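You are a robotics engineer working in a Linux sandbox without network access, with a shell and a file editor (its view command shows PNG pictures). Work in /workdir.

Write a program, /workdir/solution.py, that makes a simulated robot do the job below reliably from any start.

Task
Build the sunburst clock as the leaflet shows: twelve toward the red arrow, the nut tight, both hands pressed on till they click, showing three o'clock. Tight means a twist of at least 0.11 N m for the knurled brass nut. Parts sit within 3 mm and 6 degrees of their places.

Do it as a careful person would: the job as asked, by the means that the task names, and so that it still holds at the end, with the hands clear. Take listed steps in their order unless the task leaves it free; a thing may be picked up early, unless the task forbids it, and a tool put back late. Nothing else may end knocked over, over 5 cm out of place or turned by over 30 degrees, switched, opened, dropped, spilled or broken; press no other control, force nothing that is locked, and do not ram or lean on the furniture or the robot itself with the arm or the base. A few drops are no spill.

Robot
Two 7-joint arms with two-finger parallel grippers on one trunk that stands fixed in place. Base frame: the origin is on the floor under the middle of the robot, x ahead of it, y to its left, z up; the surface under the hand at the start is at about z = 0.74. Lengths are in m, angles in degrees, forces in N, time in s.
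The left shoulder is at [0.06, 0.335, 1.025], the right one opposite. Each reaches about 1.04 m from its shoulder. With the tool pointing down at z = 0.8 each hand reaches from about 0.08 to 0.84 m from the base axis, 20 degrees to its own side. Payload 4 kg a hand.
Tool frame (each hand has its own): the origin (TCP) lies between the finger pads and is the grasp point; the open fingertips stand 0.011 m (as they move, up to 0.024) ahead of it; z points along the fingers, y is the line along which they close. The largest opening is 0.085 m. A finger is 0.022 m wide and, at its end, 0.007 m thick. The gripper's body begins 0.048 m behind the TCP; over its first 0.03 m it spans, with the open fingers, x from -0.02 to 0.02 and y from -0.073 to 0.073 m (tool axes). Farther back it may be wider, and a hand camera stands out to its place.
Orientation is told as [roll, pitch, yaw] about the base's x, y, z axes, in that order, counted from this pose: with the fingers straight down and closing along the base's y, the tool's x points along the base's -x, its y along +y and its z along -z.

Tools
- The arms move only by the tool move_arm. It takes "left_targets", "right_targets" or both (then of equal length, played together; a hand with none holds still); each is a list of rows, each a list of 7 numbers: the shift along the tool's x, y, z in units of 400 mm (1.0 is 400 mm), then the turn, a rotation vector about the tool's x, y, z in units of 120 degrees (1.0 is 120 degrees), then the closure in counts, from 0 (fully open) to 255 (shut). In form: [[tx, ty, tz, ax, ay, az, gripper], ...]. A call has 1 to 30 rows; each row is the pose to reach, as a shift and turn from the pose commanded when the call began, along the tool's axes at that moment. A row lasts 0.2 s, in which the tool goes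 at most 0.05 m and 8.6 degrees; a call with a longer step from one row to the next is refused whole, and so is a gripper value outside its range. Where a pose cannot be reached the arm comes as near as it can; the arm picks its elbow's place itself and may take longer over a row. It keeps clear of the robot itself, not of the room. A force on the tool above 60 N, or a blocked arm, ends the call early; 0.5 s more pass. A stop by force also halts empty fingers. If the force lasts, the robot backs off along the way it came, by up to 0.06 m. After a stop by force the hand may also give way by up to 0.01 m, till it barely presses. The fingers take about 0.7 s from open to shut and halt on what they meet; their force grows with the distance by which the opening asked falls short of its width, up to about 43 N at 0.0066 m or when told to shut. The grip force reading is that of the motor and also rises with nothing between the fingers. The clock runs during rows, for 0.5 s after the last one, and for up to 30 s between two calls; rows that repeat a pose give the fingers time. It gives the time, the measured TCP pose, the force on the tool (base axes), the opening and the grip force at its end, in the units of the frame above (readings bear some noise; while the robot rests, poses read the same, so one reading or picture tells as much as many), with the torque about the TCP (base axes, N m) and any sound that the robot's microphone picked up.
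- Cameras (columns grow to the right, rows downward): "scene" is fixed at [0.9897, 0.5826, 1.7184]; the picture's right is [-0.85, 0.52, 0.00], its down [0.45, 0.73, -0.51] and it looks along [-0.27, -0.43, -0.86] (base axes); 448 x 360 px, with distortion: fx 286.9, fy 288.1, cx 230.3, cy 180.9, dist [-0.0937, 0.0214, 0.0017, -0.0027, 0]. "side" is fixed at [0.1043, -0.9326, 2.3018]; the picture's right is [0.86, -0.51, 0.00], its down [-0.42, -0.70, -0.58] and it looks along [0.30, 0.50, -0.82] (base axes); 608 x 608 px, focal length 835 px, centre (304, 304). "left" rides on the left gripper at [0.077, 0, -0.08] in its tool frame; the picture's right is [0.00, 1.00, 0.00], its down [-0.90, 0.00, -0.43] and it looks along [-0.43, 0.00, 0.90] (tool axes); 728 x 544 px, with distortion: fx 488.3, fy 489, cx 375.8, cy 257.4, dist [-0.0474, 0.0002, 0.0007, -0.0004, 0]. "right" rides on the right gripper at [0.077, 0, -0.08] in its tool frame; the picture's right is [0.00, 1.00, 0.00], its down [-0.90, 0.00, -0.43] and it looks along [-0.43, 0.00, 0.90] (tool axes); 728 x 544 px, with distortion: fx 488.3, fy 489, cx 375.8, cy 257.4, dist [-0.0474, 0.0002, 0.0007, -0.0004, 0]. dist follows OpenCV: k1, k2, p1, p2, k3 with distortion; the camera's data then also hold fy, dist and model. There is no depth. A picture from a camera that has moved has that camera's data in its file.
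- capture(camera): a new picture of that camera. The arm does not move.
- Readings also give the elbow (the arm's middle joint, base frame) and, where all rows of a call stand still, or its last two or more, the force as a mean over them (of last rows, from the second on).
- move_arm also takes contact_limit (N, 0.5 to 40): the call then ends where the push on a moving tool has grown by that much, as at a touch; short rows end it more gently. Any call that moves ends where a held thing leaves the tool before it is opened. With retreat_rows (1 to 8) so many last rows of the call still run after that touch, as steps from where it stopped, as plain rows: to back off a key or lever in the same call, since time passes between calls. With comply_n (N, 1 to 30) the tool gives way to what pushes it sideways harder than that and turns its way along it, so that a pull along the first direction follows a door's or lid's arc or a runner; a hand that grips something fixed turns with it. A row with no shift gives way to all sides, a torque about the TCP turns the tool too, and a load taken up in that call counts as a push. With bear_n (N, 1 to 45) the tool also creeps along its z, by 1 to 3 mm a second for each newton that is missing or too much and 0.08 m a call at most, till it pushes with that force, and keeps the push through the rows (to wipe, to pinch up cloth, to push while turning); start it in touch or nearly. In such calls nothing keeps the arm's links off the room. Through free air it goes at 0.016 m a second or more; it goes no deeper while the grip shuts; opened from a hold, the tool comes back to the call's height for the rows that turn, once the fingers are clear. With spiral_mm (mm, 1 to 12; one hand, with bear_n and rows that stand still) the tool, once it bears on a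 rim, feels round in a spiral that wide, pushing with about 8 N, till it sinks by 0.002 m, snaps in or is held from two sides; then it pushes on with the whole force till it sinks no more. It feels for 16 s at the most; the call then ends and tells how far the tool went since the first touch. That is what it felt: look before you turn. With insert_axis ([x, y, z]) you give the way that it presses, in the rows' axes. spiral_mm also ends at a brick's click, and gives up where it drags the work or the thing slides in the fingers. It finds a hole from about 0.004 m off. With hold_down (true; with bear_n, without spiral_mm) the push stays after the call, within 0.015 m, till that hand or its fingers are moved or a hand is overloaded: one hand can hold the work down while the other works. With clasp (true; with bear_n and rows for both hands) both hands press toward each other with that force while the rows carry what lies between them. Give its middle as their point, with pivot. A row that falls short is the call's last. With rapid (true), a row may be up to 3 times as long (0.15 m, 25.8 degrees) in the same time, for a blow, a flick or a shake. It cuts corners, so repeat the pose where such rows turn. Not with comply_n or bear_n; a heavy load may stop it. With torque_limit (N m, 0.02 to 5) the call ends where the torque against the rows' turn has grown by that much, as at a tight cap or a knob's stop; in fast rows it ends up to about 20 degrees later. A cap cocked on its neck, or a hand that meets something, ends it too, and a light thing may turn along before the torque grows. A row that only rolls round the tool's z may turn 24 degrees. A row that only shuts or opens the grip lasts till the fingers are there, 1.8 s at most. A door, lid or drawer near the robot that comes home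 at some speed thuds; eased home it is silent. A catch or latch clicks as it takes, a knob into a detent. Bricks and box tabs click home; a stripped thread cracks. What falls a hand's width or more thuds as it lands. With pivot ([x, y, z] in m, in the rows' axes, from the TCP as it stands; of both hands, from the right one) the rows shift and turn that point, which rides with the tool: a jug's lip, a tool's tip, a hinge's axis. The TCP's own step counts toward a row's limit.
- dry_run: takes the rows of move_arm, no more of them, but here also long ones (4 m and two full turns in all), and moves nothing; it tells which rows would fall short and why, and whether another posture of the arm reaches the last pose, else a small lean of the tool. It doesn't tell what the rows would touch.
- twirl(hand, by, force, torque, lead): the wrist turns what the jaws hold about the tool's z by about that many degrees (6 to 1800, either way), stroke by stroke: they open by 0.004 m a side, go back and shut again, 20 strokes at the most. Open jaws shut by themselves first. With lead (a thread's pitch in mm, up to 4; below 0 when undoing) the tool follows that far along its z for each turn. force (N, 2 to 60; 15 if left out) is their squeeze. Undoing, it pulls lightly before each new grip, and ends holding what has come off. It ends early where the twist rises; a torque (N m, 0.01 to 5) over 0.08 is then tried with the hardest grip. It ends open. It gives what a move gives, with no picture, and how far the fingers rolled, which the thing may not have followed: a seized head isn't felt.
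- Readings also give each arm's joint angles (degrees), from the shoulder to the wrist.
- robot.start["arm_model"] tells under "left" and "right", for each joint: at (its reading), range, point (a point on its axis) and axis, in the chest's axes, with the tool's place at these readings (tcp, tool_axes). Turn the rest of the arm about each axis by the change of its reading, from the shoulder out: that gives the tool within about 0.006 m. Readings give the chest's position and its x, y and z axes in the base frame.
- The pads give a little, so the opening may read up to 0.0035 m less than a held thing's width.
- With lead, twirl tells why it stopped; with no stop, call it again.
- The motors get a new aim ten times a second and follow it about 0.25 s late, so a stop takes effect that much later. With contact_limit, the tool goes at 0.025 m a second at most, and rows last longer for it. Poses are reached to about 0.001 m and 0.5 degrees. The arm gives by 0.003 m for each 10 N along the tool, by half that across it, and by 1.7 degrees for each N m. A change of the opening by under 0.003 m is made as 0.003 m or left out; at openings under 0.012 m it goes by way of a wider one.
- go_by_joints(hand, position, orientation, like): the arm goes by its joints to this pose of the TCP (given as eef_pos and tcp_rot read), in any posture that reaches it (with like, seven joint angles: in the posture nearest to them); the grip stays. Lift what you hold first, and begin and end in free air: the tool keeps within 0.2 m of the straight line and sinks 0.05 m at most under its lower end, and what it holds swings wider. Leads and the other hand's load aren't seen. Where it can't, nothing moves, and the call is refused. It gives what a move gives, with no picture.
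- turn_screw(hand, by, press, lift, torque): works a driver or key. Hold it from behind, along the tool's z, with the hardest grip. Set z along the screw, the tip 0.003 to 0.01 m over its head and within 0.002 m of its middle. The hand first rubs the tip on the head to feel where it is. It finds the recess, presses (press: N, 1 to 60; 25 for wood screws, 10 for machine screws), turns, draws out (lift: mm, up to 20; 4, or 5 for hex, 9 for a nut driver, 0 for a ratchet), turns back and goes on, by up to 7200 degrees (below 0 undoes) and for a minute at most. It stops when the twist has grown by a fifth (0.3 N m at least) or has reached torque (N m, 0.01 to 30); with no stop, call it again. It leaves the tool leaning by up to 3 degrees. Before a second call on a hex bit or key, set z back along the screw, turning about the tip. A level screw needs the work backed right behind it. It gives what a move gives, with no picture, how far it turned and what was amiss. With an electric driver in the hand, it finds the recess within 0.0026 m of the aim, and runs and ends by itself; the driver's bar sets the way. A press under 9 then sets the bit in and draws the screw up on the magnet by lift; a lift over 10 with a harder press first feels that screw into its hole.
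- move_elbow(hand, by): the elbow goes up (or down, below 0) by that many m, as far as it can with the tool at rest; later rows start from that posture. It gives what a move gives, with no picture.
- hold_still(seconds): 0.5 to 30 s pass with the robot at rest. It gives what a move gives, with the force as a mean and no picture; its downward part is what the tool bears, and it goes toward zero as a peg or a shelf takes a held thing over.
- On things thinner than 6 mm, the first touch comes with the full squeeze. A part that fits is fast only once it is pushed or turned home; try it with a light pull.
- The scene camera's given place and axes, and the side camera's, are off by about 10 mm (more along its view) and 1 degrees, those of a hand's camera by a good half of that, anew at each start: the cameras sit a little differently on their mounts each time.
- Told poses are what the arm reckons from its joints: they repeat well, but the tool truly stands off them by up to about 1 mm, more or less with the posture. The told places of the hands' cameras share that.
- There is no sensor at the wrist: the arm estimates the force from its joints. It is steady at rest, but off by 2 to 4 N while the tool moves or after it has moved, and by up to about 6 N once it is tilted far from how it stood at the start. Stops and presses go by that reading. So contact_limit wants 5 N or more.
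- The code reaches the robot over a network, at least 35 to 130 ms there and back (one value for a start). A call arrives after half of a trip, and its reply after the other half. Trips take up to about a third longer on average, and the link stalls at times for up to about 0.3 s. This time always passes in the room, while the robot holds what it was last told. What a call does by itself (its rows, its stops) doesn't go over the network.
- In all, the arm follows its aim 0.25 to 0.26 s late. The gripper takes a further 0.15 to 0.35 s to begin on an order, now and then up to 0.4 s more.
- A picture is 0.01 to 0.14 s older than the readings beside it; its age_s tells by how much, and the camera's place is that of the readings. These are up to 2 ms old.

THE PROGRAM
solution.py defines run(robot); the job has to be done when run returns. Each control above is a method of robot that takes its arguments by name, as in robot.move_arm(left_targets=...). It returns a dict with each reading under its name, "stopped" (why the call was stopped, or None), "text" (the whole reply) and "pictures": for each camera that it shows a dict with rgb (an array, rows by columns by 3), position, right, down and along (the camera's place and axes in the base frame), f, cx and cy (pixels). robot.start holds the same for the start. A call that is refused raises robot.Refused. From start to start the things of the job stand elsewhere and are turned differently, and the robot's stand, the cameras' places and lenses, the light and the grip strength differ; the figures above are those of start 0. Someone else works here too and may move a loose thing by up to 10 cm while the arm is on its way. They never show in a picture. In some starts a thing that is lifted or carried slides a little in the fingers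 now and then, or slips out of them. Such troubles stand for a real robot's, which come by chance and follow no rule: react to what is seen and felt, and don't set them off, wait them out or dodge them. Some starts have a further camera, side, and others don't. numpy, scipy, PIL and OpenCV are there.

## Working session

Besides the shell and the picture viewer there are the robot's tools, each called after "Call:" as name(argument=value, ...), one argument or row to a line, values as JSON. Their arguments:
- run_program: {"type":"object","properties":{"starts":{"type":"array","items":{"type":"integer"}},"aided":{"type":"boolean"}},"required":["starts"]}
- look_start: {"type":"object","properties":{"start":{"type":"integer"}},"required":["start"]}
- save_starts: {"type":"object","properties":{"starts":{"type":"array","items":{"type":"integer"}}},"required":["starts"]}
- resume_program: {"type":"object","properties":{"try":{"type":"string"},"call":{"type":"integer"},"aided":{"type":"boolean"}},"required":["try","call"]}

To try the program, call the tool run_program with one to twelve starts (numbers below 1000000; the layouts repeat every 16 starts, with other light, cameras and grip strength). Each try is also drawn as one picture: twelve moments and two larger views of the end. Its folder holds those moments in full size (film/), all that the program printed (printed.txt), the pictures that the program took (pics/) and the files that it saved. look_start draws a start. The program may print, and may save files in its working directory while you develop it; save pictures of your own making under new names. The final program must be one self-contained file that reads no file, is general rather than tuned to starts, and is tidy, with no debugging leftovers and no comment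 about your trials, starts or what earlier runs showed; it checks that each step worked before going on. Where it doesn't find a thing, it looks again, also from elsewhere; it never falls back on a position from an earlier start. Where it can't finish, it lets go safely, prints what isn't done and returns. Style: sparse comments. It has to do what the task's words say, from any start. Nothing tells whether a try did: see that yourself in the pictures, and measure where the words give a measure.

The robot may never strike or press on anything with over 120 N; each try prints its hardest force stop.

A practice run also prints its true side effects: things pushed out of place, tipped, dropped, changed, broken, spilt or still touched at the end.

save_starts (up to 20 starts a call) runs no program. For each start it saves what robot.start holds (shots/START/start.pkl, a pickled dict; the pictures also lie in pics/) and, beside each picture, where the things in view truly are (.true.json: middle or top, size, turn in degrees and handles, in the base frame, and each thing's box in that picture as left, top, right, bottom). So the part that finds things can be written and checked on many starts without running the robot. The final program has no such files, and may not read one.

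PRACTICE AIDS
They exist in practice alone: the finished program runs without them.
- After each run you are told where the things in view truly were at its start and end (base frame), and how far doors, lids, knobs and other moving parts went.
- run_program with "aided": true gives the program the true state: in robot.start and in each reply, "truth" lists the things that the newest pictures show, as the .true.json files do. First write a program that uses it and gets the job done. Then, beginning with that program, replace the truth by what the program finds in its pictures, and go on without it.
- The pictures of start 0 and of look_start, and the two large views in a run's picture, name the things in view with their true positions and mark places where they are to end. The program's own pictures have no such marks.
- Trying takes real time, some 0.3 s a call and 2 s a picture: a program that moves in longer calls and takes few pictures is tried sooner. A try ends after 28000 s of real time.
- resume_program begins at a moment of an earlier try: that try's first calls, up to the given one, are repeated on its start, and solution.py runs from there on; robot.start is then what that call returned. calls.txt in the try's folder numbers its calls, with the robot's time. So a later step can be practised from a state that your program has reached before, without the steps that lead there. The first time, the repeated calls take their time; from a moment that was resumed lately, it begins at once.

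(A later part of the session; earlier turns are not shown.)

```bash
cd /workdir; cat src/c_arm.py src/d_bench.py
```

```text
# ---------------------------------------------------------------- the arms

STILL = np.zeros(6)


def counts(opening):
    return int(np.clip(255 * (1 - opening / OPEN), 0, 255))


class Link:
    """Passes calls on to the robot, keeps the newest readings and counts the clicks."""

    def __init__(self, robot):
        self.robot, self.reply, self.clicks = robot, robot.start, 0

    def call(self, name, **arguments):
        try:
            self.reply = getattr(self.robot, name)(**arguments)
        except self.robot.Refused as refusal:
            raise Trouble(f'{name} was refused: {refusal}')
        self.clicks += 'snap' in self.reply['text']
        return self.reply


class Arm:
    def __init__(self, link, name):
        self.link, self.name = link, name
        self.side = 1 if name == 'left' else -1
        start = link.robot.start
        model = start['arm_model'][name]
        joints = 1000 * (np.array(model['point'] + [model['tcp']]) @ start['chest axes'] + start['chest position'])
        self.shoulder = joints[1]
        self.span = norm(joints[3] - joints[1]) + norm(joints[5] - joints[3])
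        self.wrist = norm(joints[7] - joints[5])
        self.rest_pose = pose(400, 520 * self.side, 1020, 25 * self.side) @ DOWN
        self.camera = Camera()
        self.closure = 0
        self.held = self.hold = None
        self.parked = False

    def read(self, name):
        return np.array(self.link.reply[f'{self.name}_{name}'], float)

    @property
    def tool(self):
        roll, pitch, yaw = self.read('tcp_rot')
        return pose(*1000 * self.read('eef_pos'), yaw, 0, pitch) @ pose(roll=roll) @ pose(yaw=180) @ DOWN

    @property
    def opening(self):
        return 1000 * float(self.read('opening'))

    def to_wrist(self, T):
        return at(T) - self.wrist * T[..., :3, 2] - self.shoulder

    def strain(self, T):
        """How awkward tool poses are; infinite where they are out of reach."""
        wrist = self.to_wrist(T)
        slack = self.span - norm(wrist, axis=-1)
        twist = np.abs(wrap(heading(T) - bearing(wrist)))
        cost = np.maximum(22 - slack, 0) / 8 + np.maximum(twist - 110, 0) / 25 + (tilt(T) / 14) ** 2
        return np.where((slack < 7) | (slack > 400) | (twist > 158), np.inf, cost)

    def reachable(self, T, slack=10):
        """The pose, leaned outward as far as it has to be."""
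        for _ in range(60):
            wrist = self.to_wrist(T)
            if norm(wrist) < self.span - slack:
                break
            lean = turned(np.array([wrist[1], -wrist[0], 0]) / norm(wrist[:2]))
            T = moved(lean @ moved(T, -at(T)), at(T))
        return T

    def path(self, start, goal, step, turn=8.0):
        """Poses along a straight way; the tool turns the way that its last joint allows."""
        last_joint = -self.side * self.read('joint angles')[6]
        ends = []
        for T, twist in ((start, last_joint), (goal, 0)):
            near = bearing(self.to_wrist(T)) + twist
            yaw = near + wrap(heading(T) - near)
            ends.append(np.r_[at(T), yaw, rotvec(T @ inv(pose(yaw=yaw) @ DOWN))[:2]])
        way = ends[1] - ends[0]
        n = int(max(norm(way[:3]) / step, norm(way[3:]) / turn)) + 1
        return np.array([turned((*s[4:], 0), s[:3]) @ pose(yaw=s[3]) @ DOWN
                         for s in np.linspace(ends[0], ends[1], n + 1)[1:]])

    def play(self, steps, closures=None, **options):
        """Plays steps (shift and turn in the tool's axes) and tells why they were stopped, if they were."""
        closures = closures or [self.closure] * len(steps)
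        rows = [[*map(float, np.r_[step[:3] / 400, step[3:] / 120]), c] for step, c in zip(steps, closures)]
        stopped = self.link.call('move_arm', **{f'{self.name}_targets': rows}, **options)['stopped']
        self.closure, self.parked = closures[-1], False
        if self.held and self.opening < WIDTH[self.held.kind] - 5:
            lost, self.held = self.held, None
            raise Trouble(f'a part slipped from the fingers ({NAMES[lost.kind]})')
        return stopped

    def move(self, goal, step=45, settle=0, **options):
        """Goes straight to the goal and tells whether something stopped it."""
        for _ in range(12):
            start = self.tool
            path = self.path(start, goal, min(step, 30) if self.held else step)
            steps = [np.r_[at(D), rotvec(D)] for D in inv(start) @ path[:20]]
            last = len(path) <= 20
            stopped = self.play(steps + steps[-1:] * (settle if last else 0), **options)
            if stopped or last:
                return bool(stopped)
        return True

    def arc(self, axis, by, n, sink=0):
        """So many steps that turn the tool about an upright axis, sinking evenly on the way."""
        start = self.tool
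        angles, drops = np.linspace(0, (by, sink), n + 1)[1:].T
        if tilt(start) < 1:
            return [np.array([0, 0, drop, 0, 0, -a]) for a, drop in zip(angles, drops)]
        way = inv(start) @ pose(*axis[:2], -drops, angles) @ pose(*-axis[:2]) @ start
        return [np.r_[at(D), a * start[2, :3]] for a, D in zip(angles, way)]

    def go(self, goal, **options):
        """A move through free air, which has to arrive."""
        for _ in range(3):
            stopped = self.move(goal, **options)
            miss = inv(self.tool) @ goal
            if norm(at(miss)) < 3 and norm(rotvec(miss)) < 2:
                return
            if stopped and norm(self.read('contact_force')) > 15:
                break
        raise Trouble(f'the {self.name} arm did not get where it was sent')

    def rise(self, dz):
        self.go(self.reachable(raised(self.tool, dz), 5), step=20)

    def grip(self, opening):
        if counts(opening) != self.closure:
            self.play([STILL], [counts(opening)])

    def bear(self, force, rows, **options):
        """Pushes straight down with that force."""
        down = [float(v) for v in -self.tool[2, :3]]
        self.play([STILL] * rows, bear_n=force, insert_axis=down, **options)

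    def raise_elbow(self):
        if abs(self.read('joint angles')[2]) > 25:
            self.link.call('move_elbow', hand=self.name, by=0.2)

    def look(self):
        picture = self.link.robot.capture(camera=self.name)['pictures'][self.name]
        return View(picture, self.camera, self.tool, self.opening)

    def view_pose(self, target, distance, yaw, pitch=25):
        """A pose in reach from which the camera looks at the target."""
        T = pose(yaw=yaw, pitch=-pitch) @ DOWN
        aim = CAMERA + distance * np.array([-sin(25), 0, cos(25)])
        for _ in range(6):
            T = self.reachable(moved(T, target - place(T, aim[None])[0]), 15)
        return T


# ---------------------------------------------------------------- what is where

KIT = {'long rest': 1, 'short rest': 1, 'dial': 1, 'bezel': 1, 'long': 4, 'short': 4, 'nut': 1, 'red': 1, 'black': 1}
DROOP = 3.3  # of a ray in its hole


def hanging(hole):
    """The pose of a fitted ray in the hub's frame."""
    return pose(yaw=hole) @ pose(HUB_RADIUS - HOLE_DEPTH / 2, 0, HOLE_Z, pitch=DROOP) @ pose(HALF[RAY_FOR[hole]] - HOLE_DEPTH / 2)


DRUM = lathe((72, -20), (72, 10))  # the hub with the bezel
SUNBURST = [(colour, place(hanging(hole), points)) for hole, kind in RAY_FOR.items() for colour, points in SHAPES[kind][:1]]
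SPOKES = [('gold', *[np.vstack([place(pose(yaw=hole), rows((80, 140), ys, -14, 10)) for hole in HOLES['long']])
                     for ys in ((-3, 3), (-8.5, 8.5))])]
CLOSE_UP = {**SHAPES, 'nut': [('shiny', SHAPES['nut'][0][1]), ('bore', ring(5, 8))]}


class Bench:
    def __init__(self):
        self.table = 740.0
        self.hub = None
        self.loose = []    # what lies about, the rays' rests included
        self.fitted = {}   # what sits on the hub: rays by the angle of their hole, other parts by kind
        self.fast = set()  # what has been pushed, screwed or pressed home
        self.bare = np.zeros(Relief.SIZE, bool)

    def home(self, key):
        if key in SEAT:
            return self.hub.T @ pose(z=(SEAT if key in self.fast else LOOSE)[key], yaw=POINTS_TO.get(key, 0))
        return self.hub.T @ pose(yaw=key) @ pose(HUB_RADIUS - HOLE_DEPTH + HALF[RAY_FOR[key]], 0, HOLE_Z)

    def misfit(self, key):
        """A fitted part's pose, counted from its place."""
        return inv(self.home(key)) @ self.fitted[key].T

    def relief(self, *without, more=()):
        things = [self.hub, *self.loose, *self.fitted.values(), *more]
        return Relief([t for t in things if t and t not in without], self.table)

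    def lying(self, kind):
        return [t for t in self.loose if t.kind == kind]

    def lacking(self, kind):
        return KIT[kind] - sum(t.kind == kind for t in [*self.loose, *self.fitted.values()])

    def in_slot(self, T):
        for rest in self.lying('long rest') + self.lying('short rest'):
            x, y, _ = at(inv(rest.T) @ T)
            if abs(x) < 20 and np.abs(np.subtract(SLOTS, y)).min() < 9 and abs(sin(yaw_of(T) - yaw_of(rest.T))) < 0.12:
                return True
        return False

    def covers(self, *without):
        """The known solids that could be mistaken for a part; a part may lie on the flat ones."""
        return [points for t in [self.hub, *self.fitted.values(), *self.loose] if t not in without and 'rest' not in t.kind
                for points in t.solids()[t.kind in ('hub', 'dial'):]]

    def sightings(self, views, kind, *without, area=WORK_AREA):
        """Poses of the unknown things of a kind that the views show, the surest first."""
        covers = self.covers(*without) + (self.hub.solids() if 'rest' in kind else [])
        z = self.table + (REST_Z if kind in HALF else 0)
        found = [(score - norm(at(view.T) - at(T)) / 3000, view, T) for view in views
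                 for level in ((z, z + HUB_HEIGHT) if kind in ('dial', 'bezel') else (z,))
                 for score, T in view.search(kind, level, covers, area)]
        relief, poses = self.relief(*without), []
        for _, view, T in sorted(found, key=lambda f: -f[0]):
            T = self.lay(view, kind, T, relief, covers)
            if all(norm((at(T) - at(other))[:2]) > 12 for other in poses):
                poses.append(T)
        return poses

    def lay(self, view, kind, T, relief, covers):
        """Moves a pose along the line of sight to where the thing is borne."""
        if 'rest' in kind or kind in HALF and self.in_slot(T):
            return T
        sight = at(T) - at(view.T)
        heights = self.table + np.arange(70, -0.1, -0.5) + 6.7 * (kind in HALF)
        poses = moved(np.tile(T, (len(heights), 1, 1)), sight * (heights[:, None] - T[2, 3]) / sight[2])
        foot = rows((-15, 15), (0,), -6.7, 3) if kind in HALF else ring(40 if kind == 'bezel' else 0, 0, 12)
        T = poses[np.argmax(relief.clearance(poses, foot, 0) < 0.1)]
        perched = foot[0, 2] + T[2, 3] > self.table + 1
        return view.refine(SHAPES[kind], T, (5, 5, 8, 5, 0, 10) if perched and kind in HALF else FLAT, covers)

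    def take_stock(self, views):
        self.loose = []
        for kind in KIT:
            if self.lacking(kind):
                self.loose += [Thing(kind, T) for T in self.sightings(views, kind)[:self.lacking(kind)]]
        cells = np.c_[np.argwhere(np.ones(Relief.SIZE)) + Relief.CORNER, np.full(self.bare.size, self.table)]
        for view in views:
            table = cv2.medianBlur(np.uint8(view.colours['table'] > 0.5), 21) & view.open_area()
            self.bare |= view.pick(table, view.pixel(cells)).reshape(Relief.SIZE) > 0

    def find_again(self, view, thing, within):
        """Updates the pose of a loose thing and tells whether the view shows it."""
        area = [(c - within - 70, c + within + 70) for c in at(thing.T)[:2]]
        near = [T for T in self.sightings([view], thing.kind, thing, area=area) if norm((at(T) - at(thing.T))[:2]) < within]
        if near:
            T = min(near, key=lambda T: norm(at(T) - at(thing.T))) if thing.kind in HALF else near[0]
            thing.T = pose(*at(T), yaw_of(thing.T)) if thing.kind in ('nut', 'bezel') else T
        return bool(near)

    def check_clock(self, view):
        """Sees where the hub stands and what sits on it."""
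        before = self.hub.T
        score, T = view.best(PATTERNS['rim'], before @ pose(*grid(*[np.arange(-100, 101, 2)] * 2)))
        if score < 0.3:
            raise Trouble('the hub is not where it was')
        turns = T @ pose(yaw=np.arange(-40, 40.1, 0.5))
        if 'dial' in self.fitted:  # it hides the arrow
            T = view.best(SPOKES, turns)[1]
            self.hub.T = view.refine(SUNBURST + [('gold', SHAPES['dial'][2][1])], T, FLAT, [place(T, DRUM)])
        else:
            self.hub.T = view.refine(SHAPES['hub'], view.best(PATTERNS['hub'][1:], turns)[1], FLAT)
        for thing in self.fitted.values():
            thing.T = self.hub.T @ inv(before) @ thing.T
        for key in [*RAY_FOR, 'dial', 'bezel', 'red', 'black']:
            sure = key in SEAT and key in self.fast or key == 'dial' and 'nut' in self.fitted
            T = self.see_ray(view, key) if key in RAY_FOR else self.see_part(view, key, sure)
            if T is not None:
                self.fitted[key] = Thing(RAY_FOR.get(key, key), T)
            elif not sure:
                self.fitted.pop(key, None)
                self.fast.discard(key)

    def see_ray(self, view, hole):
        kind, drum = RAY_FOR[hole], [place(self.hub.T, DRUM)]
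        score, T = view.best(FLANKS[kind], self.hub.T @ pose(yaw=np.arange(-2, 2.1, 0.5)) @ hanging(hole), drum)
        if score < 0.25:
            return None
        score, capped = view.best(CAPS[kind], T @ pose(np.arange(-5, 26.0)), drum)
        if score < 0.4:
            return self.fitted[hole].T if hole in self.fitted else None
        return view.refine(SHAPES[kind], capped, (4, 1, 0, 1, 0, 0), drum)

    def see_part(self, view, kind, sure):
        if kind == 'bezel':
            score, T = view.best(PATTERNS[kind], self.home(kind) @ pose(*grid(*[np.arange(-6, 7)] * 2)))
            return view.refine(SHAPES[kind][:1], T, (3, 3, 0, 0, 0, 0)) if score > 0.4 else None
        above = [points for key, t in self.fitted.items() if SEAT.get(key, 0) > SEAT[kind] for points in t.solids()]
        poses = self.home(kind) @ pose(*grid((-1, 0, 1), (-1, 0, 1), 0, np.arange(0, 360, 2)))
        score, T = view.best(PATTERNS[kind][-1:] if sure else PATTERNS[kind], poses, above)
        return view.refine(SHAPES[kind], T, (1, 1, 0, 3, 0, 0), above, reach=2) if score > 0.45 else None

    def find_held(self, view, kind, hold):
        """The pose of a held part in the tool's frame; None if it has slid too far to go on with."""
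        pieces = CLOSE_UP[kind]
        T = max((view.tool @ pose(x) @ hold for x in sorted(np.arange(-10, 10.1, 0.5), key=abs)),
                key=lambda T: np.mean(view.agreement(pieces, T)))
        grip = view.tool @ pose(z=tip_z(view.opening) - 5)
        T = view.refine(pieces, T, (2, 0.7, 0.7, 1.5, 0.5, 1.5), pivot=grip, reach=2)
        change = inv(view.tool @ hold) @ T
        if min(view.agreement(pieces, T)) > 0.4 and norm(at(change)) < 6 and tilt(change) < 4:
            return inv(view.tool) @ T
```

```bash
cd /workdir; sed -n 1,290p src/e_job.py
```

```text
# ---------------------------------------------------------------- handling

OVERVIEWS = (728, (420, 130), 480, 0), (610, (470, 260, 50), 380, -25), (830, (470, 260, 50), 400, 25)  # x, ys, distance, yaw
HUB_VIEWS = (300, 0, 25), (185, -140, 0), (260, -70, 10), (185, 0, 25), (260, 70, 10), (185, 140, 0)   # distance, turn, pitch


class Moved(Exception):
    """A part lies elsewhere than was planned for."""


class Plan:
    def __init__(self, cost=np.inf, thing=None, arm=None, grasp=None, opening=None, goal=None):
        self.cost, self.thing, self.arm, self.grasp, self.opening, self.goal = cost, thing, arm, grasp, opening, goal


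class Worker(Bench):
    """Looks at things, takes them up and sets them down."""

    def __init__(self, robot):
        super().__init__()
        self.link = Link(robot)
        self.arms = [Arm(self.link, 'left'), Arm(self.link, 'right')]
        self.seen_by = None

    def use(self, arm):
        for other in self.arms:
            if other is not arm and not other.parked:
                self.travel(other, other.rest_pose)
                other.raise_elbow()
                other.parked = True

    def travel(self, arm, goal, settle=0):
        """Up, across and down; a held part stays low, an empty hand clears everything."""
        start = arm.tool
        points = hand_points(arm.opening)
        level = self.table + 125
        if arm.held:
            points = np.vstack([points, place(arm.hold, arm.held.points())])
            level = min(start[2, 3], goal[2, 3])
        relief = self.relief(arm.held)
        for _ in range(30):
            up, over = [arm.reachable(raised(T, level - T[2, 3])) if T[2, 3] < level else T for T in (start, goal)]
            if relief.clearance(np.array([up, *arm.path(up, over, 8)]), points, 10).min() > 7:
                break
            level += 6
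        if up is not start:
            arm.go(up, step=25)
        if over is not goal:
            arm.go(over)
        arm.go(goal, settle=settle)

    def look_at(self, arm, target, distance, yaw, pitch=25):
        self.use(arm)
        self.travel(arm, arm.view_pose(target, distance, yaw, pitch), settle=3)
        arm.grip(OPEN)
        return arm.look()

    def tour(self, stops):
        """The views from those of the stops that can be reached."""
        views = []
        for stop in stops:
            with suppress(Trouble):
                views.append(self.look_at(*stop))
        return views

    def overview(self, x, ys, distance, yaw):
        return self.tour((arm, (x, y * arm.side, self.table), distance, yaw * arm.side) for arm in self.arms for y in ys)

    def prepare(self):
        """Finds the hub, sets the cameras right by it, and finds the parts."""
        views = []
        for places in OVERVIEWS:
            views += self.overview(*places)
            hubs = [found for view in views for found in view.search('hub', self.table + HUB_HEIGHT)]
            if hubs:
                break
        else:
            raise Trouble('the hub was not found')
        self.hub = Thing('hub', max(hubs, key=lambda found: found[0])[1])
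        middle = at(self.hub.T)
        close = self.tour((arm, middle, distance, bearing(middle - arm.shoulder) + turn, pitch)
                          for arm in self.arms[::-1] for distance, turn, pitch in HUB_VIEWS)
        if len(close) < 9:
            raise Trouble('the hub could not be seen from enough sides')
        self.hub.T = calibrate(close, self.hub.T)
        self.table = self.hub.T[2, 3] - HUB_HEIGHT
        self.survey(views)

    def survey(self, views=()):
        for k, places in enumerate(OVERVIEWS):
            if k or not views:
                views = [*views, *self.overview(*places)]
            self.take_stock(views)
            if not any(map(self.lacking, KIT)):
                break

    def inspect(self, arm=None):
        arm = arm or self.seen_by or self.arms[0]
        self.seen_by = None
        self.check_clock(self.look_at(arm, at(self.hub.T), 330, bearing(at(self.hub.T) - arm.shoulder)))
        self.seen_by = arm

    def choose(self, thing, goals, extra, approach, relief=None, best=None):
        """The easiest way to take the thing to one of the goals, coming from the approach's side."""
        best = best or Plan()
        relief = relief or self.relief(thing)
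        G, base = GRASPS[thing.kind]
        width = WIDTH[thing.kind]
        picks, puts = thing.T @ G, goals[:, None] @ G
        holding = hand_points(width, width + 9)
        for arm in self.arms:
            cost = base + arm.strain(raised(picks, 20)) + extra[:, None]
            cost = cost + np.maximum(arm.strain(puts), arm.strain(moved(puts, approach)))
            used = cost.min(0) < best.cost
            room = np.zeros((2, len(G)))
            for k, (gap, fine) in enumerate(((18, 0), (9, 2))):
                room[k, used] = fine + relief.crowding(picks[used], hand_points(width, width + gap))
            cost += room.min(0)
            order = np.argsort(cost, None)
            for first in range(0, len(order), 150):
                i, j = np.unravel_index(order[first:first + 150], cost.shape)
                if not cost[i[0], j[0]] < best.cost:
                    break
                total = cost[i, j] + np.maximum(*[relief.crowding(moved(puts[i, j], share * np.array(approach)), holding)
                                                  for share in (0, 0.8)])
                k = total.argmin()
                if total[k] < best.cost:
                    best = Plan(total[k], thing, arm, G[j[k]], width + (18, 9)[room[:, j[k]].argmin()], goals[i[k]])
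        return best

    def free_places(self, thing):
        """Poses for a thing on the bare table outside the sunburst, with a cost for far or cramped ones."""
        free = np.uint8(self.bare & (self.relief(thing).z < self.table + 0.5))
        cv2.circle(free, [int(v) for v in (at(self.hub.T)[:2] - Relief.CORNER)[::-1]], 165, 0, -1)
        room = cv2.distanceTransform(free, cv2.DIST_L2, 5)[::15, ::15]
        middle = thing.points().mean(0)
        size = norm((thing.points() - middle)[:, :2], axis=1).max()
        spots = np.argwhere(room > size + 8) * 15 + Relief.CORNER
        if not len(spots):
            raise Trouble('there is no room to set a part down')
        shifts = spots - place(thing.T, middle[None])[0, :2]
        remote = np.min([norm(spots - arm.shoulder[:2], axis=1) for arm in self.arms], 0)
        cost = norm(shifts, axis=1) / 20 + np.maximum(size + 40 - room[room > size + 8], 0) / 3 + np.maximum(remote - 700, 0) / 8
        order = np.argsort(cost)[:120:2]
        poses = pose(*shifts[order].T) @ thing.T
        poses[:, 2, 3] = self.table + 6.7 * (thing.kind in HALF)
        return poses, cost[order]

    def reach_for(self, plan):
        """Brings the open fingers round a part; a loose one gets a last look first."""
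        thing, arm = plan.thing, plan.arm
        self.use(arm)
        arm.raise_elbow()
        planned = thing.T @ plan.grasp
        self.travel(arm, arm.reachable(raised(planned, 75)), settle=3)
        if thing in self.loose:
            arm.grip(max(plan.opening, 50))
            if not (self.find_again(arm.look(), thing, 25)
                    or self.find_again(self.look_at(arm, at(thing.T), 280, heading(planned)), thing, 115)):
                raise Trouble(f'a part is not where it was ({NAMES[thing.kind]})')
        T = thing.T @ plan.grasp
        if norm(at(T) - at(planned)) > 6 or abs(wrap(heading(T) - heading(planned))) > 12:
            raise Moved()
        arm.grip(plan.opening)
        self.lower(arm, T)
        return T

    def lower(self, arm, T):
        if norm((at(arm.tool) - at(T))[:2]) > 10:
            self.travel(arm, arm.reachable(raised(T, 75)))
        arm.go(arm.reachable(raised(T, 28), 5))
        for height in (8, 0):
            arm.move(raised(T, height), step=5, contact_limit=8)
            if arm.tool[2, 3] > T[2, 3] + height + 2.5:
                raise Trouble('the fingers met something on the way down')

    def take(self, plan):
        thing, arm = plan.thing, plan.arm
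        T = self.reach_for(plan)
        arm.grip(0)
        if abs(arm.opening - WIDTH[thing.kind]) > 2.5:
            raise Trouble(f'the grip missed ({NAMES[thing.kind]})')
        arm.held = thing
        arm.hold = moved(inv(plan.grasp), at(inv(arm.tool) @ T) * (1, 0, 1))
        if thing in self.loose:
            self.loose.remove(thing)

    def carry(self, arm, goal):
        """Takes the held part to a pose in free air, and sees how it lies in the fingers there."""
        self.travel(arm, arm.reachable(goal @ inv(arm.hold), 5), settle=3)
        if arm.held.kind != 'bezel':  # the ring centres itself between the pads
            hold = self.find_held(arm.look(), arm.held.kind, arm.hold)
            if hold is None:
                raise Trouble(f'a part slid in the fingers ({NAMES[arm.held.kind]})')
            arm.hold = hold

    def let_go(self, arm):
        thing, arm.held = arm.held, None
        thing.T = arm.tool @ arm.hold
        arm.grip(WIDTH[thing.kind] + 9)
        arm.rise(30)
        return thing

    def put_aside(self, thing):
        plan = self.choose(thing, *self.free_places(thing), (0, 0, 15))
        if not plan.arm:
            raise Trouble(f'a part is out of reach ({NAMES[thing.kind]})')
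        self.take(plan)
        self.carry(plan.arm, raised(plan.goal, 12))
        plan.arm.move(raised(plan.goal, -1.5) @ inv(plan.arm.hold), step=4, contact_limit=6)
        self.loose.append(self.let_go(plan.arm))

    def put_away(self, arm):
        """Lays the held part on a free place, however it may hang in the fingers."""
        thing = arm.held
        poses, cost = self.free_places(thing)
        T = arm.reachable(poses[np.argmin(cost + arm.strain(poses @ inv(arm.hold)))] @ inv(arm.hold))
        slant = np.array([0, 0, 60]) + 50 * thing.T[:3, 0] * (thing.kind in HALF)  # so that a drooping cap needn't slide
        arm.rise(max(self.table + 140 - arm.tool[2, 3], 5))
        arm.go(arm.reachable(moved(T, slant + (0, 0, self.table + 80 - T[2, 3]))))
        arm.go(arm.reachable(moved(T, slant)))
        for _ in range(2):
            arm.move(T, step=5, contact_limit=7)
        self.let_go(arm)

    def free_hands(self):
        for arm in self.arms:
            if arm.held and arm.held not in self.fitted.values():
                with suppress(Trouble):
                    self.put_away(arm)
            if arm.held or arm.tool[2, 3] < self.table + 90:
                arm.held = None
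                arm.grip(min(arm.opening + 9, OPEN))
                arm.rise(45)


# ---------------------------------------------------------------- the job

TORQUE = 0.17  # N m; the margin over 0.11 covers the error of the arm's reading
PIN_GAP = 7.5  # between the fingertips that press a hand


class Job(Worker):
    """Each step does one piece of work per call, and tells when nothing is left for it to do."""

    def make_room(self):
        rays = [Thing(kind, self.home(hole)) for hole, kind in RAY_FOR.items() if hole not in self.fitted]
        for thing in self.loose:
            if thing.kind in SEAT and rays:
                outline = place(thing.T, thing.points()) * (1, 1, 0)
                under = Relief(rays, 0).clearance(np.eye(4), outline, 14) < 0
                if under or self.plan_part(thing).cost < 30 < self.plan_part(thing, rays).cost:
                    self.put_aside(thing)
                    return False
        return True

    def add_rays(self, kind):
        for hole in HOLES[kind]:
            if hole in self.fitted and (hole not in self.fast or self.misfit(hole)[0, 3] > 3):
                self.push_home(hole)
                return False
        plans = {hole: self.plan_ray(kind, hole) for hole in HOLES[kind] if hole not in self.fitted}
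        possible = [hole for hole in plans if plans[hole].arm]
        if possible:
            hole = max(possible, key=lambda hole: plans[hole].cost)
            self.insert(plans[hole], hole)
        elif plans and not self.lying(kind):
            raise Trouble(f'a part was not found ({NAMES[kind]})')
        elif plans and self.make_room():
            self.put_aside(min(self.lying(kind), key=lambda ray: norm(at(ray.T) - at(self.hub.T))))
        return not plans

    def plan_ray(self, kind, hole):
        home = self.home(hole)
        roll, short = grid(range(-45, 46, 5), (0, 6, 11))
        out = home[:3, 0] * (HOLE_DEPTH + 8)
        best = Plan()
        for ray in sorted(self.lying(kind), key=lambda t: norm(at(t.T) - at(home))):
            way = np.array([home, moved(home, out)])
            if self.relief(ray, self.hub).clearance(way, ray.points(), 2).min() > 0.5:
                # Rays that the sunburst will stand over go first.
                delay = min(norm(place(ray.T, ray.points()) - at(self.hub.T), axis=1).min(), 230) / 12
                best = self.choose(ray, home @ pose(short, roll=roll), delay + np.minimum(short, 1) * 5 + short / 2, out, best=best)
        return best

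    def insert(self, plan, hole):
        arm = plan.arm
        in_hole = inv(self.home(hole)) @ plan.goal
```

```bash
cd /workdir; sed -n 290,560p src/e_job.py; cat dev/log.py dev/data.py
```

```text
        in_hole = inv(self.home(hole)) @ plan.goal
        if self.seen_by is not arm:
            self.inspect(arm)
        self.take(plan)
        goal = self.home(hole) @ in_hole
        depth = HOLE_DEPTH - in_hole[0, 3]

        def tool_at(deep):
            return goal @ pose(depth - deep) @ inv(arm.hold)

        self.carry(arm, raised(goal @ pose(depth + 8), 14))
        arm.move(tool_at(-8), step=5, contact_limit=8)
        if norm(at(arm.tool) - at(tool_at(-8))) > 3:
            raise Trouble('a ray met something in front of its hole')
        arm.move(tool_at(-2), step=3, settle=2)
        free = arm.read('contact_force')
        arm.move(tool_at(7), step=3, settle=2)
        if (arm.read('contact_force') - free) @ goal[:3, 0] > 3.5:
            arm.move(tool_at(-8), step=5)
            raise Trouble('a ray missed its hole')
        self.fitted[hole] = arm.held
        arm.move(tool_at(depth + 3), step=4, settle=1)
        if depth > HOLE_DEPTH - 1:
            self.fast.add(hole)
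        self.let_go(arm)
        self.inspect(arm)
        self.expect(hole)

    def expect(self, key):
        if key not in self.fitted:
            raise Trouble(f'a part did not stay in its place ({NAMES[RAY_FOR.get(key, key)]})')

    def push_home(self, hole):
        out = max(self.misfit(hole)[0, 3], 0)
        inward = -self.home(hole)[:3, 0]
        ray = Thing(RAY_FOR[hole], self.home(hole) @ pose(out))
        plan = self.choose(ray, self.home(hole)[None], np.zeros(1), (0, 0, 0), self.relief(self.fitted[hole]))
        if not plan.arm:
            raise Trouble('a ray cannot be pushed home')
        self.fitted[hole] = ray
        self.take(plan)
        plan.arm.move(moved(plan.arm.tool, (out + 4) * inward), step=3, settle=1)
        self.fast.add(hole)
        self.let_go(plan.arm)
        self.inspect(plan.arm)

    def plan_part(self, thing, more=()):
        turns = np.arange(-180, 180, 15)
        extra = np.minimum(np.abs(turns), 1) * 2 + np.abs(turns) / 90 if thing.kind in POINTS_TO else 0 * turns
        relief = self.relief(thing, more=more)
        above = 20 if thing.kind == 'bezel' else PIN_TOP + 4 - LOOSE[thing.kind]
        return self.choose(thing, self.home(thing.kind) @ pose(yaw=turns), extra, (0, 0, above), relief)

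    def put_on(self, kind):
        if not self.lying(kind):
            raise Trouble(f'a part was not found ({NAMES[kind]})')
        thing = self.lying(kind)[0]
        plan = self.plan_part(thing)
        if plan.cost > 40:
            self.put_aside(thing)
            return
        arm = plan.arm
        turn = inv(self.home(kind)) @ plan.goal
        if self.seen_by is not arm:
            self.inspect(arm)
        self.take(plan)
        self.seat(arm, self.home(kind) @ turn)

    def seat(self, arm, goal):
        kind = arm.held.kind
        above = 12 if kind == 'bezel' else PIN_TOP + 3 - LOOSE[kind]
        self.carry(arm, raised(goal, above + 8))
        T = goal @ inv(arm.hold)
        arm.move(raised(T, above), step=5)
        for _ in range(4):
            arm.move(raised(T, -1.5), step=4, contact_limit=5)
            if arm.tool[2, 3] < T[2, 3] + 2:
                break
            arm.bear(9, 3, spiral_mm=4)
            T = moved(T, (at(arm.tool) - at(T)) * (1, 1, 0))
        else:
            raise Trouble(f'a part did not go on ({NAMES[kind]})')
        self.fitted[kind] = arm.held
        self.let_go(arm)
        self.inspect(arm)
        self.expect(kind)

    def turn(self, kind):
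        """Grips a part on the shaft and turns it toward its place, as far as one grip allows."""
        thing, error = self.fitted[kind], -yaw_of(self.misfit(kind))
        shares = np.array([1, 1 / 2, 1 / 3, 1 / 4] if abs(error) > 30 else [1])
        thing.T = self.home(kind) @ pose(yaw=-error)
        plan = self.choose(thing, thing.T @ pose(yaw=error * shares), 3 / shares, (0, 0, 0))
        if not plan.arm:
            raise Trouble(f'a part cannot be turned ({NAMES[kind]})')
        arm = plan.arm
        self.take(plan)
        twist = wrap(heading(arm.tool) - bearing(arm.to_wrist(arm.tool)))
        by = wrap(twist + yaw_of(plan.goal) - yaw_of(thing.T)) - twist
        parts = int(abs(by) / 200) + 1
        for _ in range(parts):
            steps = arm.arc(at(thing.T), by / parts, int(abs(by) / parts / 8) + 1)
            arm.play(steps + steps[-1:])
        self.let_go(arm)
        self.inspect(arm)

    def add_dial(self):
        if 'dial' not in self.fitted:
            self.put_on('dial')
        elif abs(yaw_of(self.misfit('dial'))) > 2 and 'nut' not in self.fitted:
            self.turn('dial')
        else:
            return True

    def add_bezel(self):
        if 'bezel' not in self.fitted:
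            self.put_on('bezel')
        elif norm(at(self.misfit('bezel'))) > 2.5:
            bezel = self.fitted['bezel']
            plan = self.plan_part(bezel)
            if not plan.arm:
                raise Trouble('the bezel cannot be set right')
            self.take(plan)
            del self.fitted['bezel']
            self.seat(plan.arm, plan.goal)
        else:
            return True

    def add_nut(self):
        if 'nut' not in self.fitted:
            self.put_on('nut')
        elif 'nut' not in self.fast:
            self.screw()
        else:
            return True

    def plan_strokes(self, nut):
        """The most upright grip from which an arm can turn the nut, and how far a stroke goes."""
        for pitch, stroke in [(0, 276)] + [(p, s) for p in (3, 5, 8, 12, 16, 20, 25) for s in (96, 72)]:
            for arm in sorted(self.arms, key=lambda arm: norm(at(nut.T) - arm.shoulder)):
                turns = bearing(at(nut.T) - arm.shoulder) - yaw_of(nut.T) + np.array([0.5, 0, -0.5]) * stroke
                G = raised(boss_grasp('nut', turns, pitch), SEAT['nut'] - LOOSE['nut'])
                if np.isfinite(arm.strain(nut.T @ G)).all():
                    return Plan(0, nut, arm, G[0], 38, nut.T), stroke
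        raise Trouble('the nut is out of reach')

    def screw(self):
        """Runs the nut down with a light grip, which slips at the seat, then tightens it with a hard one."""
        nut = self.fitted['nut'] = Thing('nut', self.home('nut'))
        plan, stroke = self.plan_strokes(nut)
        arm = plan.arm
        if self.seen_by is not arm:
            self.inspect(arm)
        self.reach_for(plan)
        arm.grip(0)
        if abs(arm.opening - WIDTH['nut']) > 2.5:
            del self.fitted['nut']
            raise Trouble('the nut is not on the shaft')
        light, free = counts(WIDTH['nut'] - 4), counts(WIDTH['nut'] + 9)
        for turns in (6.3, 1.5, 1.5, 1.5):
            for _ in range(int(np.ceil(turns * 360 / stroke))):
                steps = arm.arc(at(nut.T), -stroke, 12, stroke / 360)
                if arm.play([STILL, *steps, steps[-1], steps[-1], *steps[-2::-1], STILL], [light] * 14 + [free] * 13):
                    raise Trouble('the nut could not be turned')
            if self.tighten(arm, nut) and self.tighten(arm, nut):
                self.fast.add('nut')
                nut.T = self.home('nut')
                break
        arm.rise(30)
        self.inspect(arm)

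    def tighten(self, arm, nut):
        start = arm.tool
        arm.grip(0)
        stopped = arm.play(arm.arc(at(nut.T), -60, 20), torque_limit=TORQUE)
        arm.grip(WIDTH['nut'] + 9)
        arm.go(start)
        return bool(stopped)

    def add_hand(self, kind):
        if kind not in self.fitted:
            self.put_on(kind)
        elif abs(yaw_of(self.misfit(kind))) > (4 if kind in self.fast else 2):
            self.turn(kind)
        elif kind not in self.fast:
            self.press(kind)
        else:
            return True

    def press(self, kind):
        """Presses a hand home with the fingertips, one on each side of the pin."""
        turn, pitch = grid(range(0, 360, 15), (0, 3, 6, 9, 12, 16, 20, 25))
        G = fingers_at(8, turn, pitch, PIN_GAP, 9 * (pitch > 0))
        costs = np.array([arm.strain(self.home(kind) @ G) + pitch / 2 + 2 * (arm is not self.seen_by) for arm in self.arms])
        if np.isinf(costs.min()):
            raise Trouble('the shaft is out of reach')
        i, j = np.unravel_index(costs.argmin(), costs.shape)
        arm, clicks = self.arms[i], self.link.clicks
        if self.seen_by is not arm:
            self.inspect(arm)
        T = self.home(kind) @ G[j]
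        self.travel(arm, arm.reachable(raised(T, 40)))
        arm.grip(PIN_GAP)
        self.lower(arm, raised(T, 2))
        for force in (26, 38):
            arm.bear(force, 10)
            if self.link.clicks > clicks:
                self.fast.add(kind)
                break
        arm.move(raised(arm.tool, 8), step=3)
        arm.rise(25)
        self.inspect(arm)
        if kind not in self.fast:
            raise Trouble(f'a hand did not click ({NAMES[kind]})')

    def work(self, step, *arguments):
        failures, upset = 0, False
        for _ in range(20):
            try:
                if upset:
                    self.free_hands()
                    self.inspect()
                    self.survey()
                    upset = False
                if step(*arguments):
                    return
            except Moved:
                pass
            except Trouble as trouble:
                failures, upset = failures + 1, True
                if failures > 4:
                    raise
                print('Trying again:', trouble)
        raise Trouble('a step made no headway')

    def build(self):
        self.prepare()
        steps = [(self.make_room,), (self.add_rays, 'long'), (self.add_rays, 'short'), (self.add_dial,), (self.add_bezel,),
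                 (self.add_nut,), (self.add_hand, 'red'), (self.add_hand, 'black')]
        for step in steps * 2:  # the second round mends what the first has disturbed
            self.work(*step)

    def undone(self):
        faults = []
        for key in [*RAY_FOR, *SEAT]:
            name = NAMES[RAY_FOR.get(key, key)]
            if key not in self.fitted:
                faults.append(f'{name}: not in place')
            elif key not in self.fast and key not in ('dial', 'bezel'):
                faults.append(f'{name}: not home')
            elif key in POINTS_TO and abs(yaw_of(self.misfit(key))) > 6:
                faults.append(f'{name}: turned wrong')
        return list(dict.fromkeys(faults))


def run(robot):
    job = Job(robot)
    try:
        job.build()
    except Trouble as trouble:
        print('Stopped:', trouble)
    with suppress(Trouble):
        job.free_hands()
    with suppress(Trouble):
        job.use(None)
    faults = job.undone()
    print('Not done: ' + '; '.join(faults) if faults else 'The clock is built.')


import pickle, traceback, builtins


class Log:
    def __init__(self):
        self.lines, self.shots, self.job, self.stack = [], [], None, []

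    def now(self):
        return self.job.link.reply['time_s']

    def attach(self, robot):
        log = self
        init = Worker.__init__
        def made(job, robot):
            init(job, robot); log.job = job
        Worker.__init__ = made
        vinit = View.__init__
        def seen(v, picture, camera, tool, opening):
            vinit(v, picture, camera, tool, opening)
            j = log.job; arm = [a for a in j.arms if a.camera is camera][0]
            pic = dict(picture); pic['rgb'] = cv2.imencode('.png', np.asarray(pic['rgb']))[1]
            log.shots.append(dict(tag=log.stack[-1] if log.stack else '', arm=arm.name, pic=pic, tool=tool, opening=opening, truth=None, time=log.now(),
                                  held=arm.held and (arm.held.kind, arm.hold.copy()), world=log.world(), error=camera.error.copy(), tint=camera.tint))
            log.lines.append('      shot %d %s' % (len(log.shots) - 1, log.shots[-1]['tag']))
        View.__init__ = seen
        call = Link.call
        log.calls = 0
        def called(link, name, **a):
            r = call(link, name, **a)
            extra = [l for l in r['text'].split('\n') if 'heard' in l or 'spiral' in l or 'first touch' in l]
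            if r['stopped'] or extra: log.lines.append('      %.0f %s %s' % (log.now(), str(r['stopped'])[:110], extra))
            return r
        Link.call = called
        go = Arm.go
        def went(arm, goal, **o):
            try: go(arm, goal, **o)
            except Trouble as t:
                miss = inv(arm.tool) @ goal
                print('! go', arm.name, at(goal).round(), round(heading(goal)), round(tilt(goal)), 'miss', at(miss).round(1), rotvec(miss).round(1), arm.read('joint angles').round())
                log.lines.append(arm.link.reply['text'][-500:])
                raise
        Arm.go = went
        for name in ('overview', 'prepare', 'inspect', 'reach_for', 'carry', 'insert', 'seat', 'turn', 'screw', 'push_home', 'put_aside', 'put_away', 'press', 'tighten', 'take_stock', 'find_again'):
            self.trace(name)

    def world(self):
        j = self.job
        return j.hub and dict(hub=j.hub.T.copy(), loose=[(t.kind, t.T) for t in j.loose], fitted={k: (t.kind, t.T) for k, t in j.fitted.items()}, fast=set(j.fast), table=j.table)

    def trace(self, name):
        f = getattr(Job, name); log = self
        def g(job, *a, **k):
            p = a[0] if a else None
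            if name == 'reach_for':
                T = p.thing.T @ p.grasp
                print('%4.0f take %s %s c%.0f %s %.0f/%.0f' % (log.now(), p.thing.kind, p.arm.name[0], p.cost, at(p.thing.T).round().astype(int), tilt(T), tilt(p.goal @ p.grasp)))
            elif name in ('insert', 'turn', 'screw', 'push_home', 'put_aside', 'put_away', 'press'):
                print('%4.0f' % log.now(), name, *[x for x in a if isinstance(x, (str, int))])
            if name == 'carry': hold = p.hold
            if name == 'find_again': before = a[1].T
            if name == 'tighten': h0 = heading(p.tool); grip = Arm.grip; marks = []; p.grip = lambda o: (marks.append((round(float(wrap(heading(p.tool) - h0))), float(p.read('grasp_force')))), grip(p, o))
            log.stack.append(name)
            try: r = f(job, *a, **k)
            finally: log.stack.pop()
            if name == 'carry': print('     held', (at(p.hold) - at(hold)).round(1), round(float(tilt(inv(hold) @ p.hold)), 1))
            if name == 'tighten': del p.grip; print('     tighten', marks[-1], r)
            if name == 'find_again': print('     again', r, (at(a[1].T) - at(before)).round(1), round(float(wrap(yaw_of(a[1].T) - yaw_of(before))), 1))
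            if name == 'prepare': print('     cams', *[x.camera.error.round(1) for x in job.arms], 'hub', at(job.hub.T).round(1))
            if name == 'take_stock': print('     stock', *['%s%s' % (t.kind, at(t.T).round().astype(int)) for t in job.loose], 'lacking', [k for k in KIT if job.lacking(k)])
            if name == 'inspect':
                print('     hub', at(job.hub.T)[:2].round(1), '%.1f' % yaw_of(job.hub.T),
                      *['%s:%.1f' % (key, job.misfit(key)[0, 3] if key in RAY_FOR else norm(at(job.misfit(key))[:2]) if key in ('bezel', 'nut') else yaw_of(job.misfit(key))) for key in job.fitted])
            return r
        setattr(Job, name, g)

    def dump(self):
        open('log.txt', 'w').write('\n'.join(self.lines) + '\n')
        pickle.dump(self.shots, open('shots.pkl', 'wb'))


LOG = Log()


def print(*a):
    line = ' '.join(str(x) for x in a)
    LOG.lines.append(line)
    if line.startswith(('Trying', 'Not done', 'Stopped', 'The clock', '!')): builtins.print(round(LOG.now()), line)


_run = run


def run(robot):
    LOG.attach(robot)
    try:
        (globals().get('experiment') or _run)(robot)
    except Exception:
        print('! crash', traceback.format_exc()[-900:])
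    finally:
        LOG.dump()
import sys,pickle,glob,time,os
for f in ('src/a_geom.py','src/b_view.py','src/d_bench.py'): exec(open('/workdir/'+f).read())
def from_truth(t):
    n=t['name']; c=np.array(t['centre'])*1000; a=t['yaw']+90
    if 'hub' in n: return Thing('hub',pose(*c,a))
    if 'rest' in n: return Thing('long rest' if t['size'][1]>0.08 else 'short rest',pose(c[0],c[1],c[2]-9,a))
    if 'ray' in n: return Thing(n.split()[0],pose(c[0],c[1],757.5 if abs(c[2]-758)<1 else c[2],a))
    if 'dial' in n: return Thing('dial',pose(c[0],c[1],t['foot_top_z'][0]*1000,a))
    if 'bezel' in n: return Thing('bezel',pose(c[0],c[1],c[2]-6,a))
    if 'nut' in n: return Thing('nut',pose(c[0],c[1],c[2]-4,a))
    if 'red' in n: return Thing('red',pose(c[0],c[1],c[2]-4,a-90)@pose(-13.7))
    if 'black' in n: return Thing('black',pose(c[0],c[1],c[2]-4,a)@pose(-21.7))
RUNS={int(p.split('start')[1]):p for p in sorted(glob.glob('/workdir/runs/020_start*')+glob.glob('/workdir/runs/022_start*'))}
def shots(run):
    return pickle.load(open((RUNS[run] if isinstance(run,int) else run)+'/shots.pkl','rb'))
def pic_of(s):
    p=dict(s['pic']); p['rgb']=cv2.imdecode(p['rgb'],1); return p
def view_of(s,cams=None):
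    return View(pic_of(s),cams[s['arm']] if cams else Camera(),s['tool'],s['opening'])
def cams_of(r,S,calibrated=True):
    cams={a:Camera() for a in ('left','right')}
    for s in S[:4]: view_of(s,cams)
    if calibrated:
        for a in cams: cams[a].error=MOUNTS[r,a]
    return cams
def things_of(s): return [t for t in map(from_truth,s['truth'] or []) if t]
def bgr(a): return np.clip(a,0,255).astype(np.uint8)[:,:,::-1].copy()
def mont(ims,cols,path,scale=1):
    h=max(i.shape[0] for i in ims); w=max(i.shape[1] for i in ims)
    rows=(len(ims)+cols-1)//cols
    M=np.zeros((rows*h,cols*w,3),np.uint8)
    for k,i in enumerate(ims):
        if i.ndim==2: i=np.dstack([i]*3)
        M[k//cols*h:k//cols*h+i.shape[0],k%cols*w:k%cols*w+i.shape[1]]=i
    if scale!=1: M=cv2.resize(M,None,fx=scale,fy=scale,interpolation=cv2.INTER_AREA if scale<1 else cv2.INTER_CUBIC)
    cv2.imwrite(path,M)
def overlay(v,things,grip=False,sc=1,col=(0,255,0),im=None):
    if im is None: im=cv2.resize(bgr(v.rgb),None,fx=sc,fy=sc,interpolation=cv2.INTER_CUBIC)
    def hull(P,col):
        uv=(v.pixel(P)+0.5)*sc-0.5
        if np.abs(uv).max()>1e4: return
        cv2.polylines(im,[(cv2.convexHull(np.ascontiguousarray(uv,np.float32))*16).astype(np.int32)],True,col,1,cv2.LINE_AA,4)
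    for t in things:
        for c,P in SHAPES[t.kind]: hull(place(t.T,P),col)
    if grip:
        for P in gripper(v.opening): hull(place(v.tool,P),(0,255,255))
    return im
MOUNTS=pickle.load(open('/workdir/dev/mounts.pkl','rb')) if os.path.exists('/workdir/dev/mounts.pkl') else {}
def start_view(i,a):
    import json
    st=pickle.load(open(f'/workdir/shots/{i}/start.pkl','rb')); r,p,y=st[a+'_tcp_rot']
    tool=pose(*1000*np.array(st[a+'_eef_pos']),y,0,p)@pose(roll=r)@pose(yaw=180)@DOWN
    t=json.load(open(f'/workdir/shots/{i}/pics/000_{a}.true.json')); t=t if isinstance(t,list) else t['things']
    return View(st['pictures'][a],Camera(),tool,85.2),[x for x in map(from_truth,t) if x]

def err(kind,T,true):
    dy=wrap(yaw_of(T)-yaw_of(true))
    if 'rest' in kind: dy=wrap(2*dy)/2
    if kind in('nut','bezel'): dy=0
    return np.r_[at(T)-at(true),dy]
def bench_of(s):
    b=Bench(); w=s['world']; b.table=w['table']; b.hub=Thing('hub',w['hub'].copy()); b.loose=[Thing(k,T.copy()) for k,T in w['loose']]
    b.fitted={key:Thing(k,T.copy()) for key,(k,T) in w['fitted'].items()}; b.fast=set(w['fast']); return b
def table(R,names='dx dy dz dyaw'):
    for k in R:
        a=np.array(R[k],float); e=a[:,:4]; d=norm(e[:,:2],axis=1); w=d.argmax()
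        print('%-10s n%3d'%(k,len(a)),'mean',e.mean(0),'sd',e.std(0),'xy90/max',np.percentile(d,(90,100)),'at',a[w,4:].astype(int),'yawmax %.1f'%np.abs(e[:,3]).max(),a[np.abs(e[:,3]).argmax(),4:].astype(int))
import collections
np.set_printoptions(precision=2,suppress=True,linewidth=200)
def load(run,start):
    S=pickle.load(open(f'/workdir/runs/{run}_start{start}/shots.pkl','rb')); cams={a:Camera() for a in('left','right')}
    for s in S:
        cams[s['arm']].error=s['error']; cams[s['arm']].tint=s['tint']
    return S,cams
```

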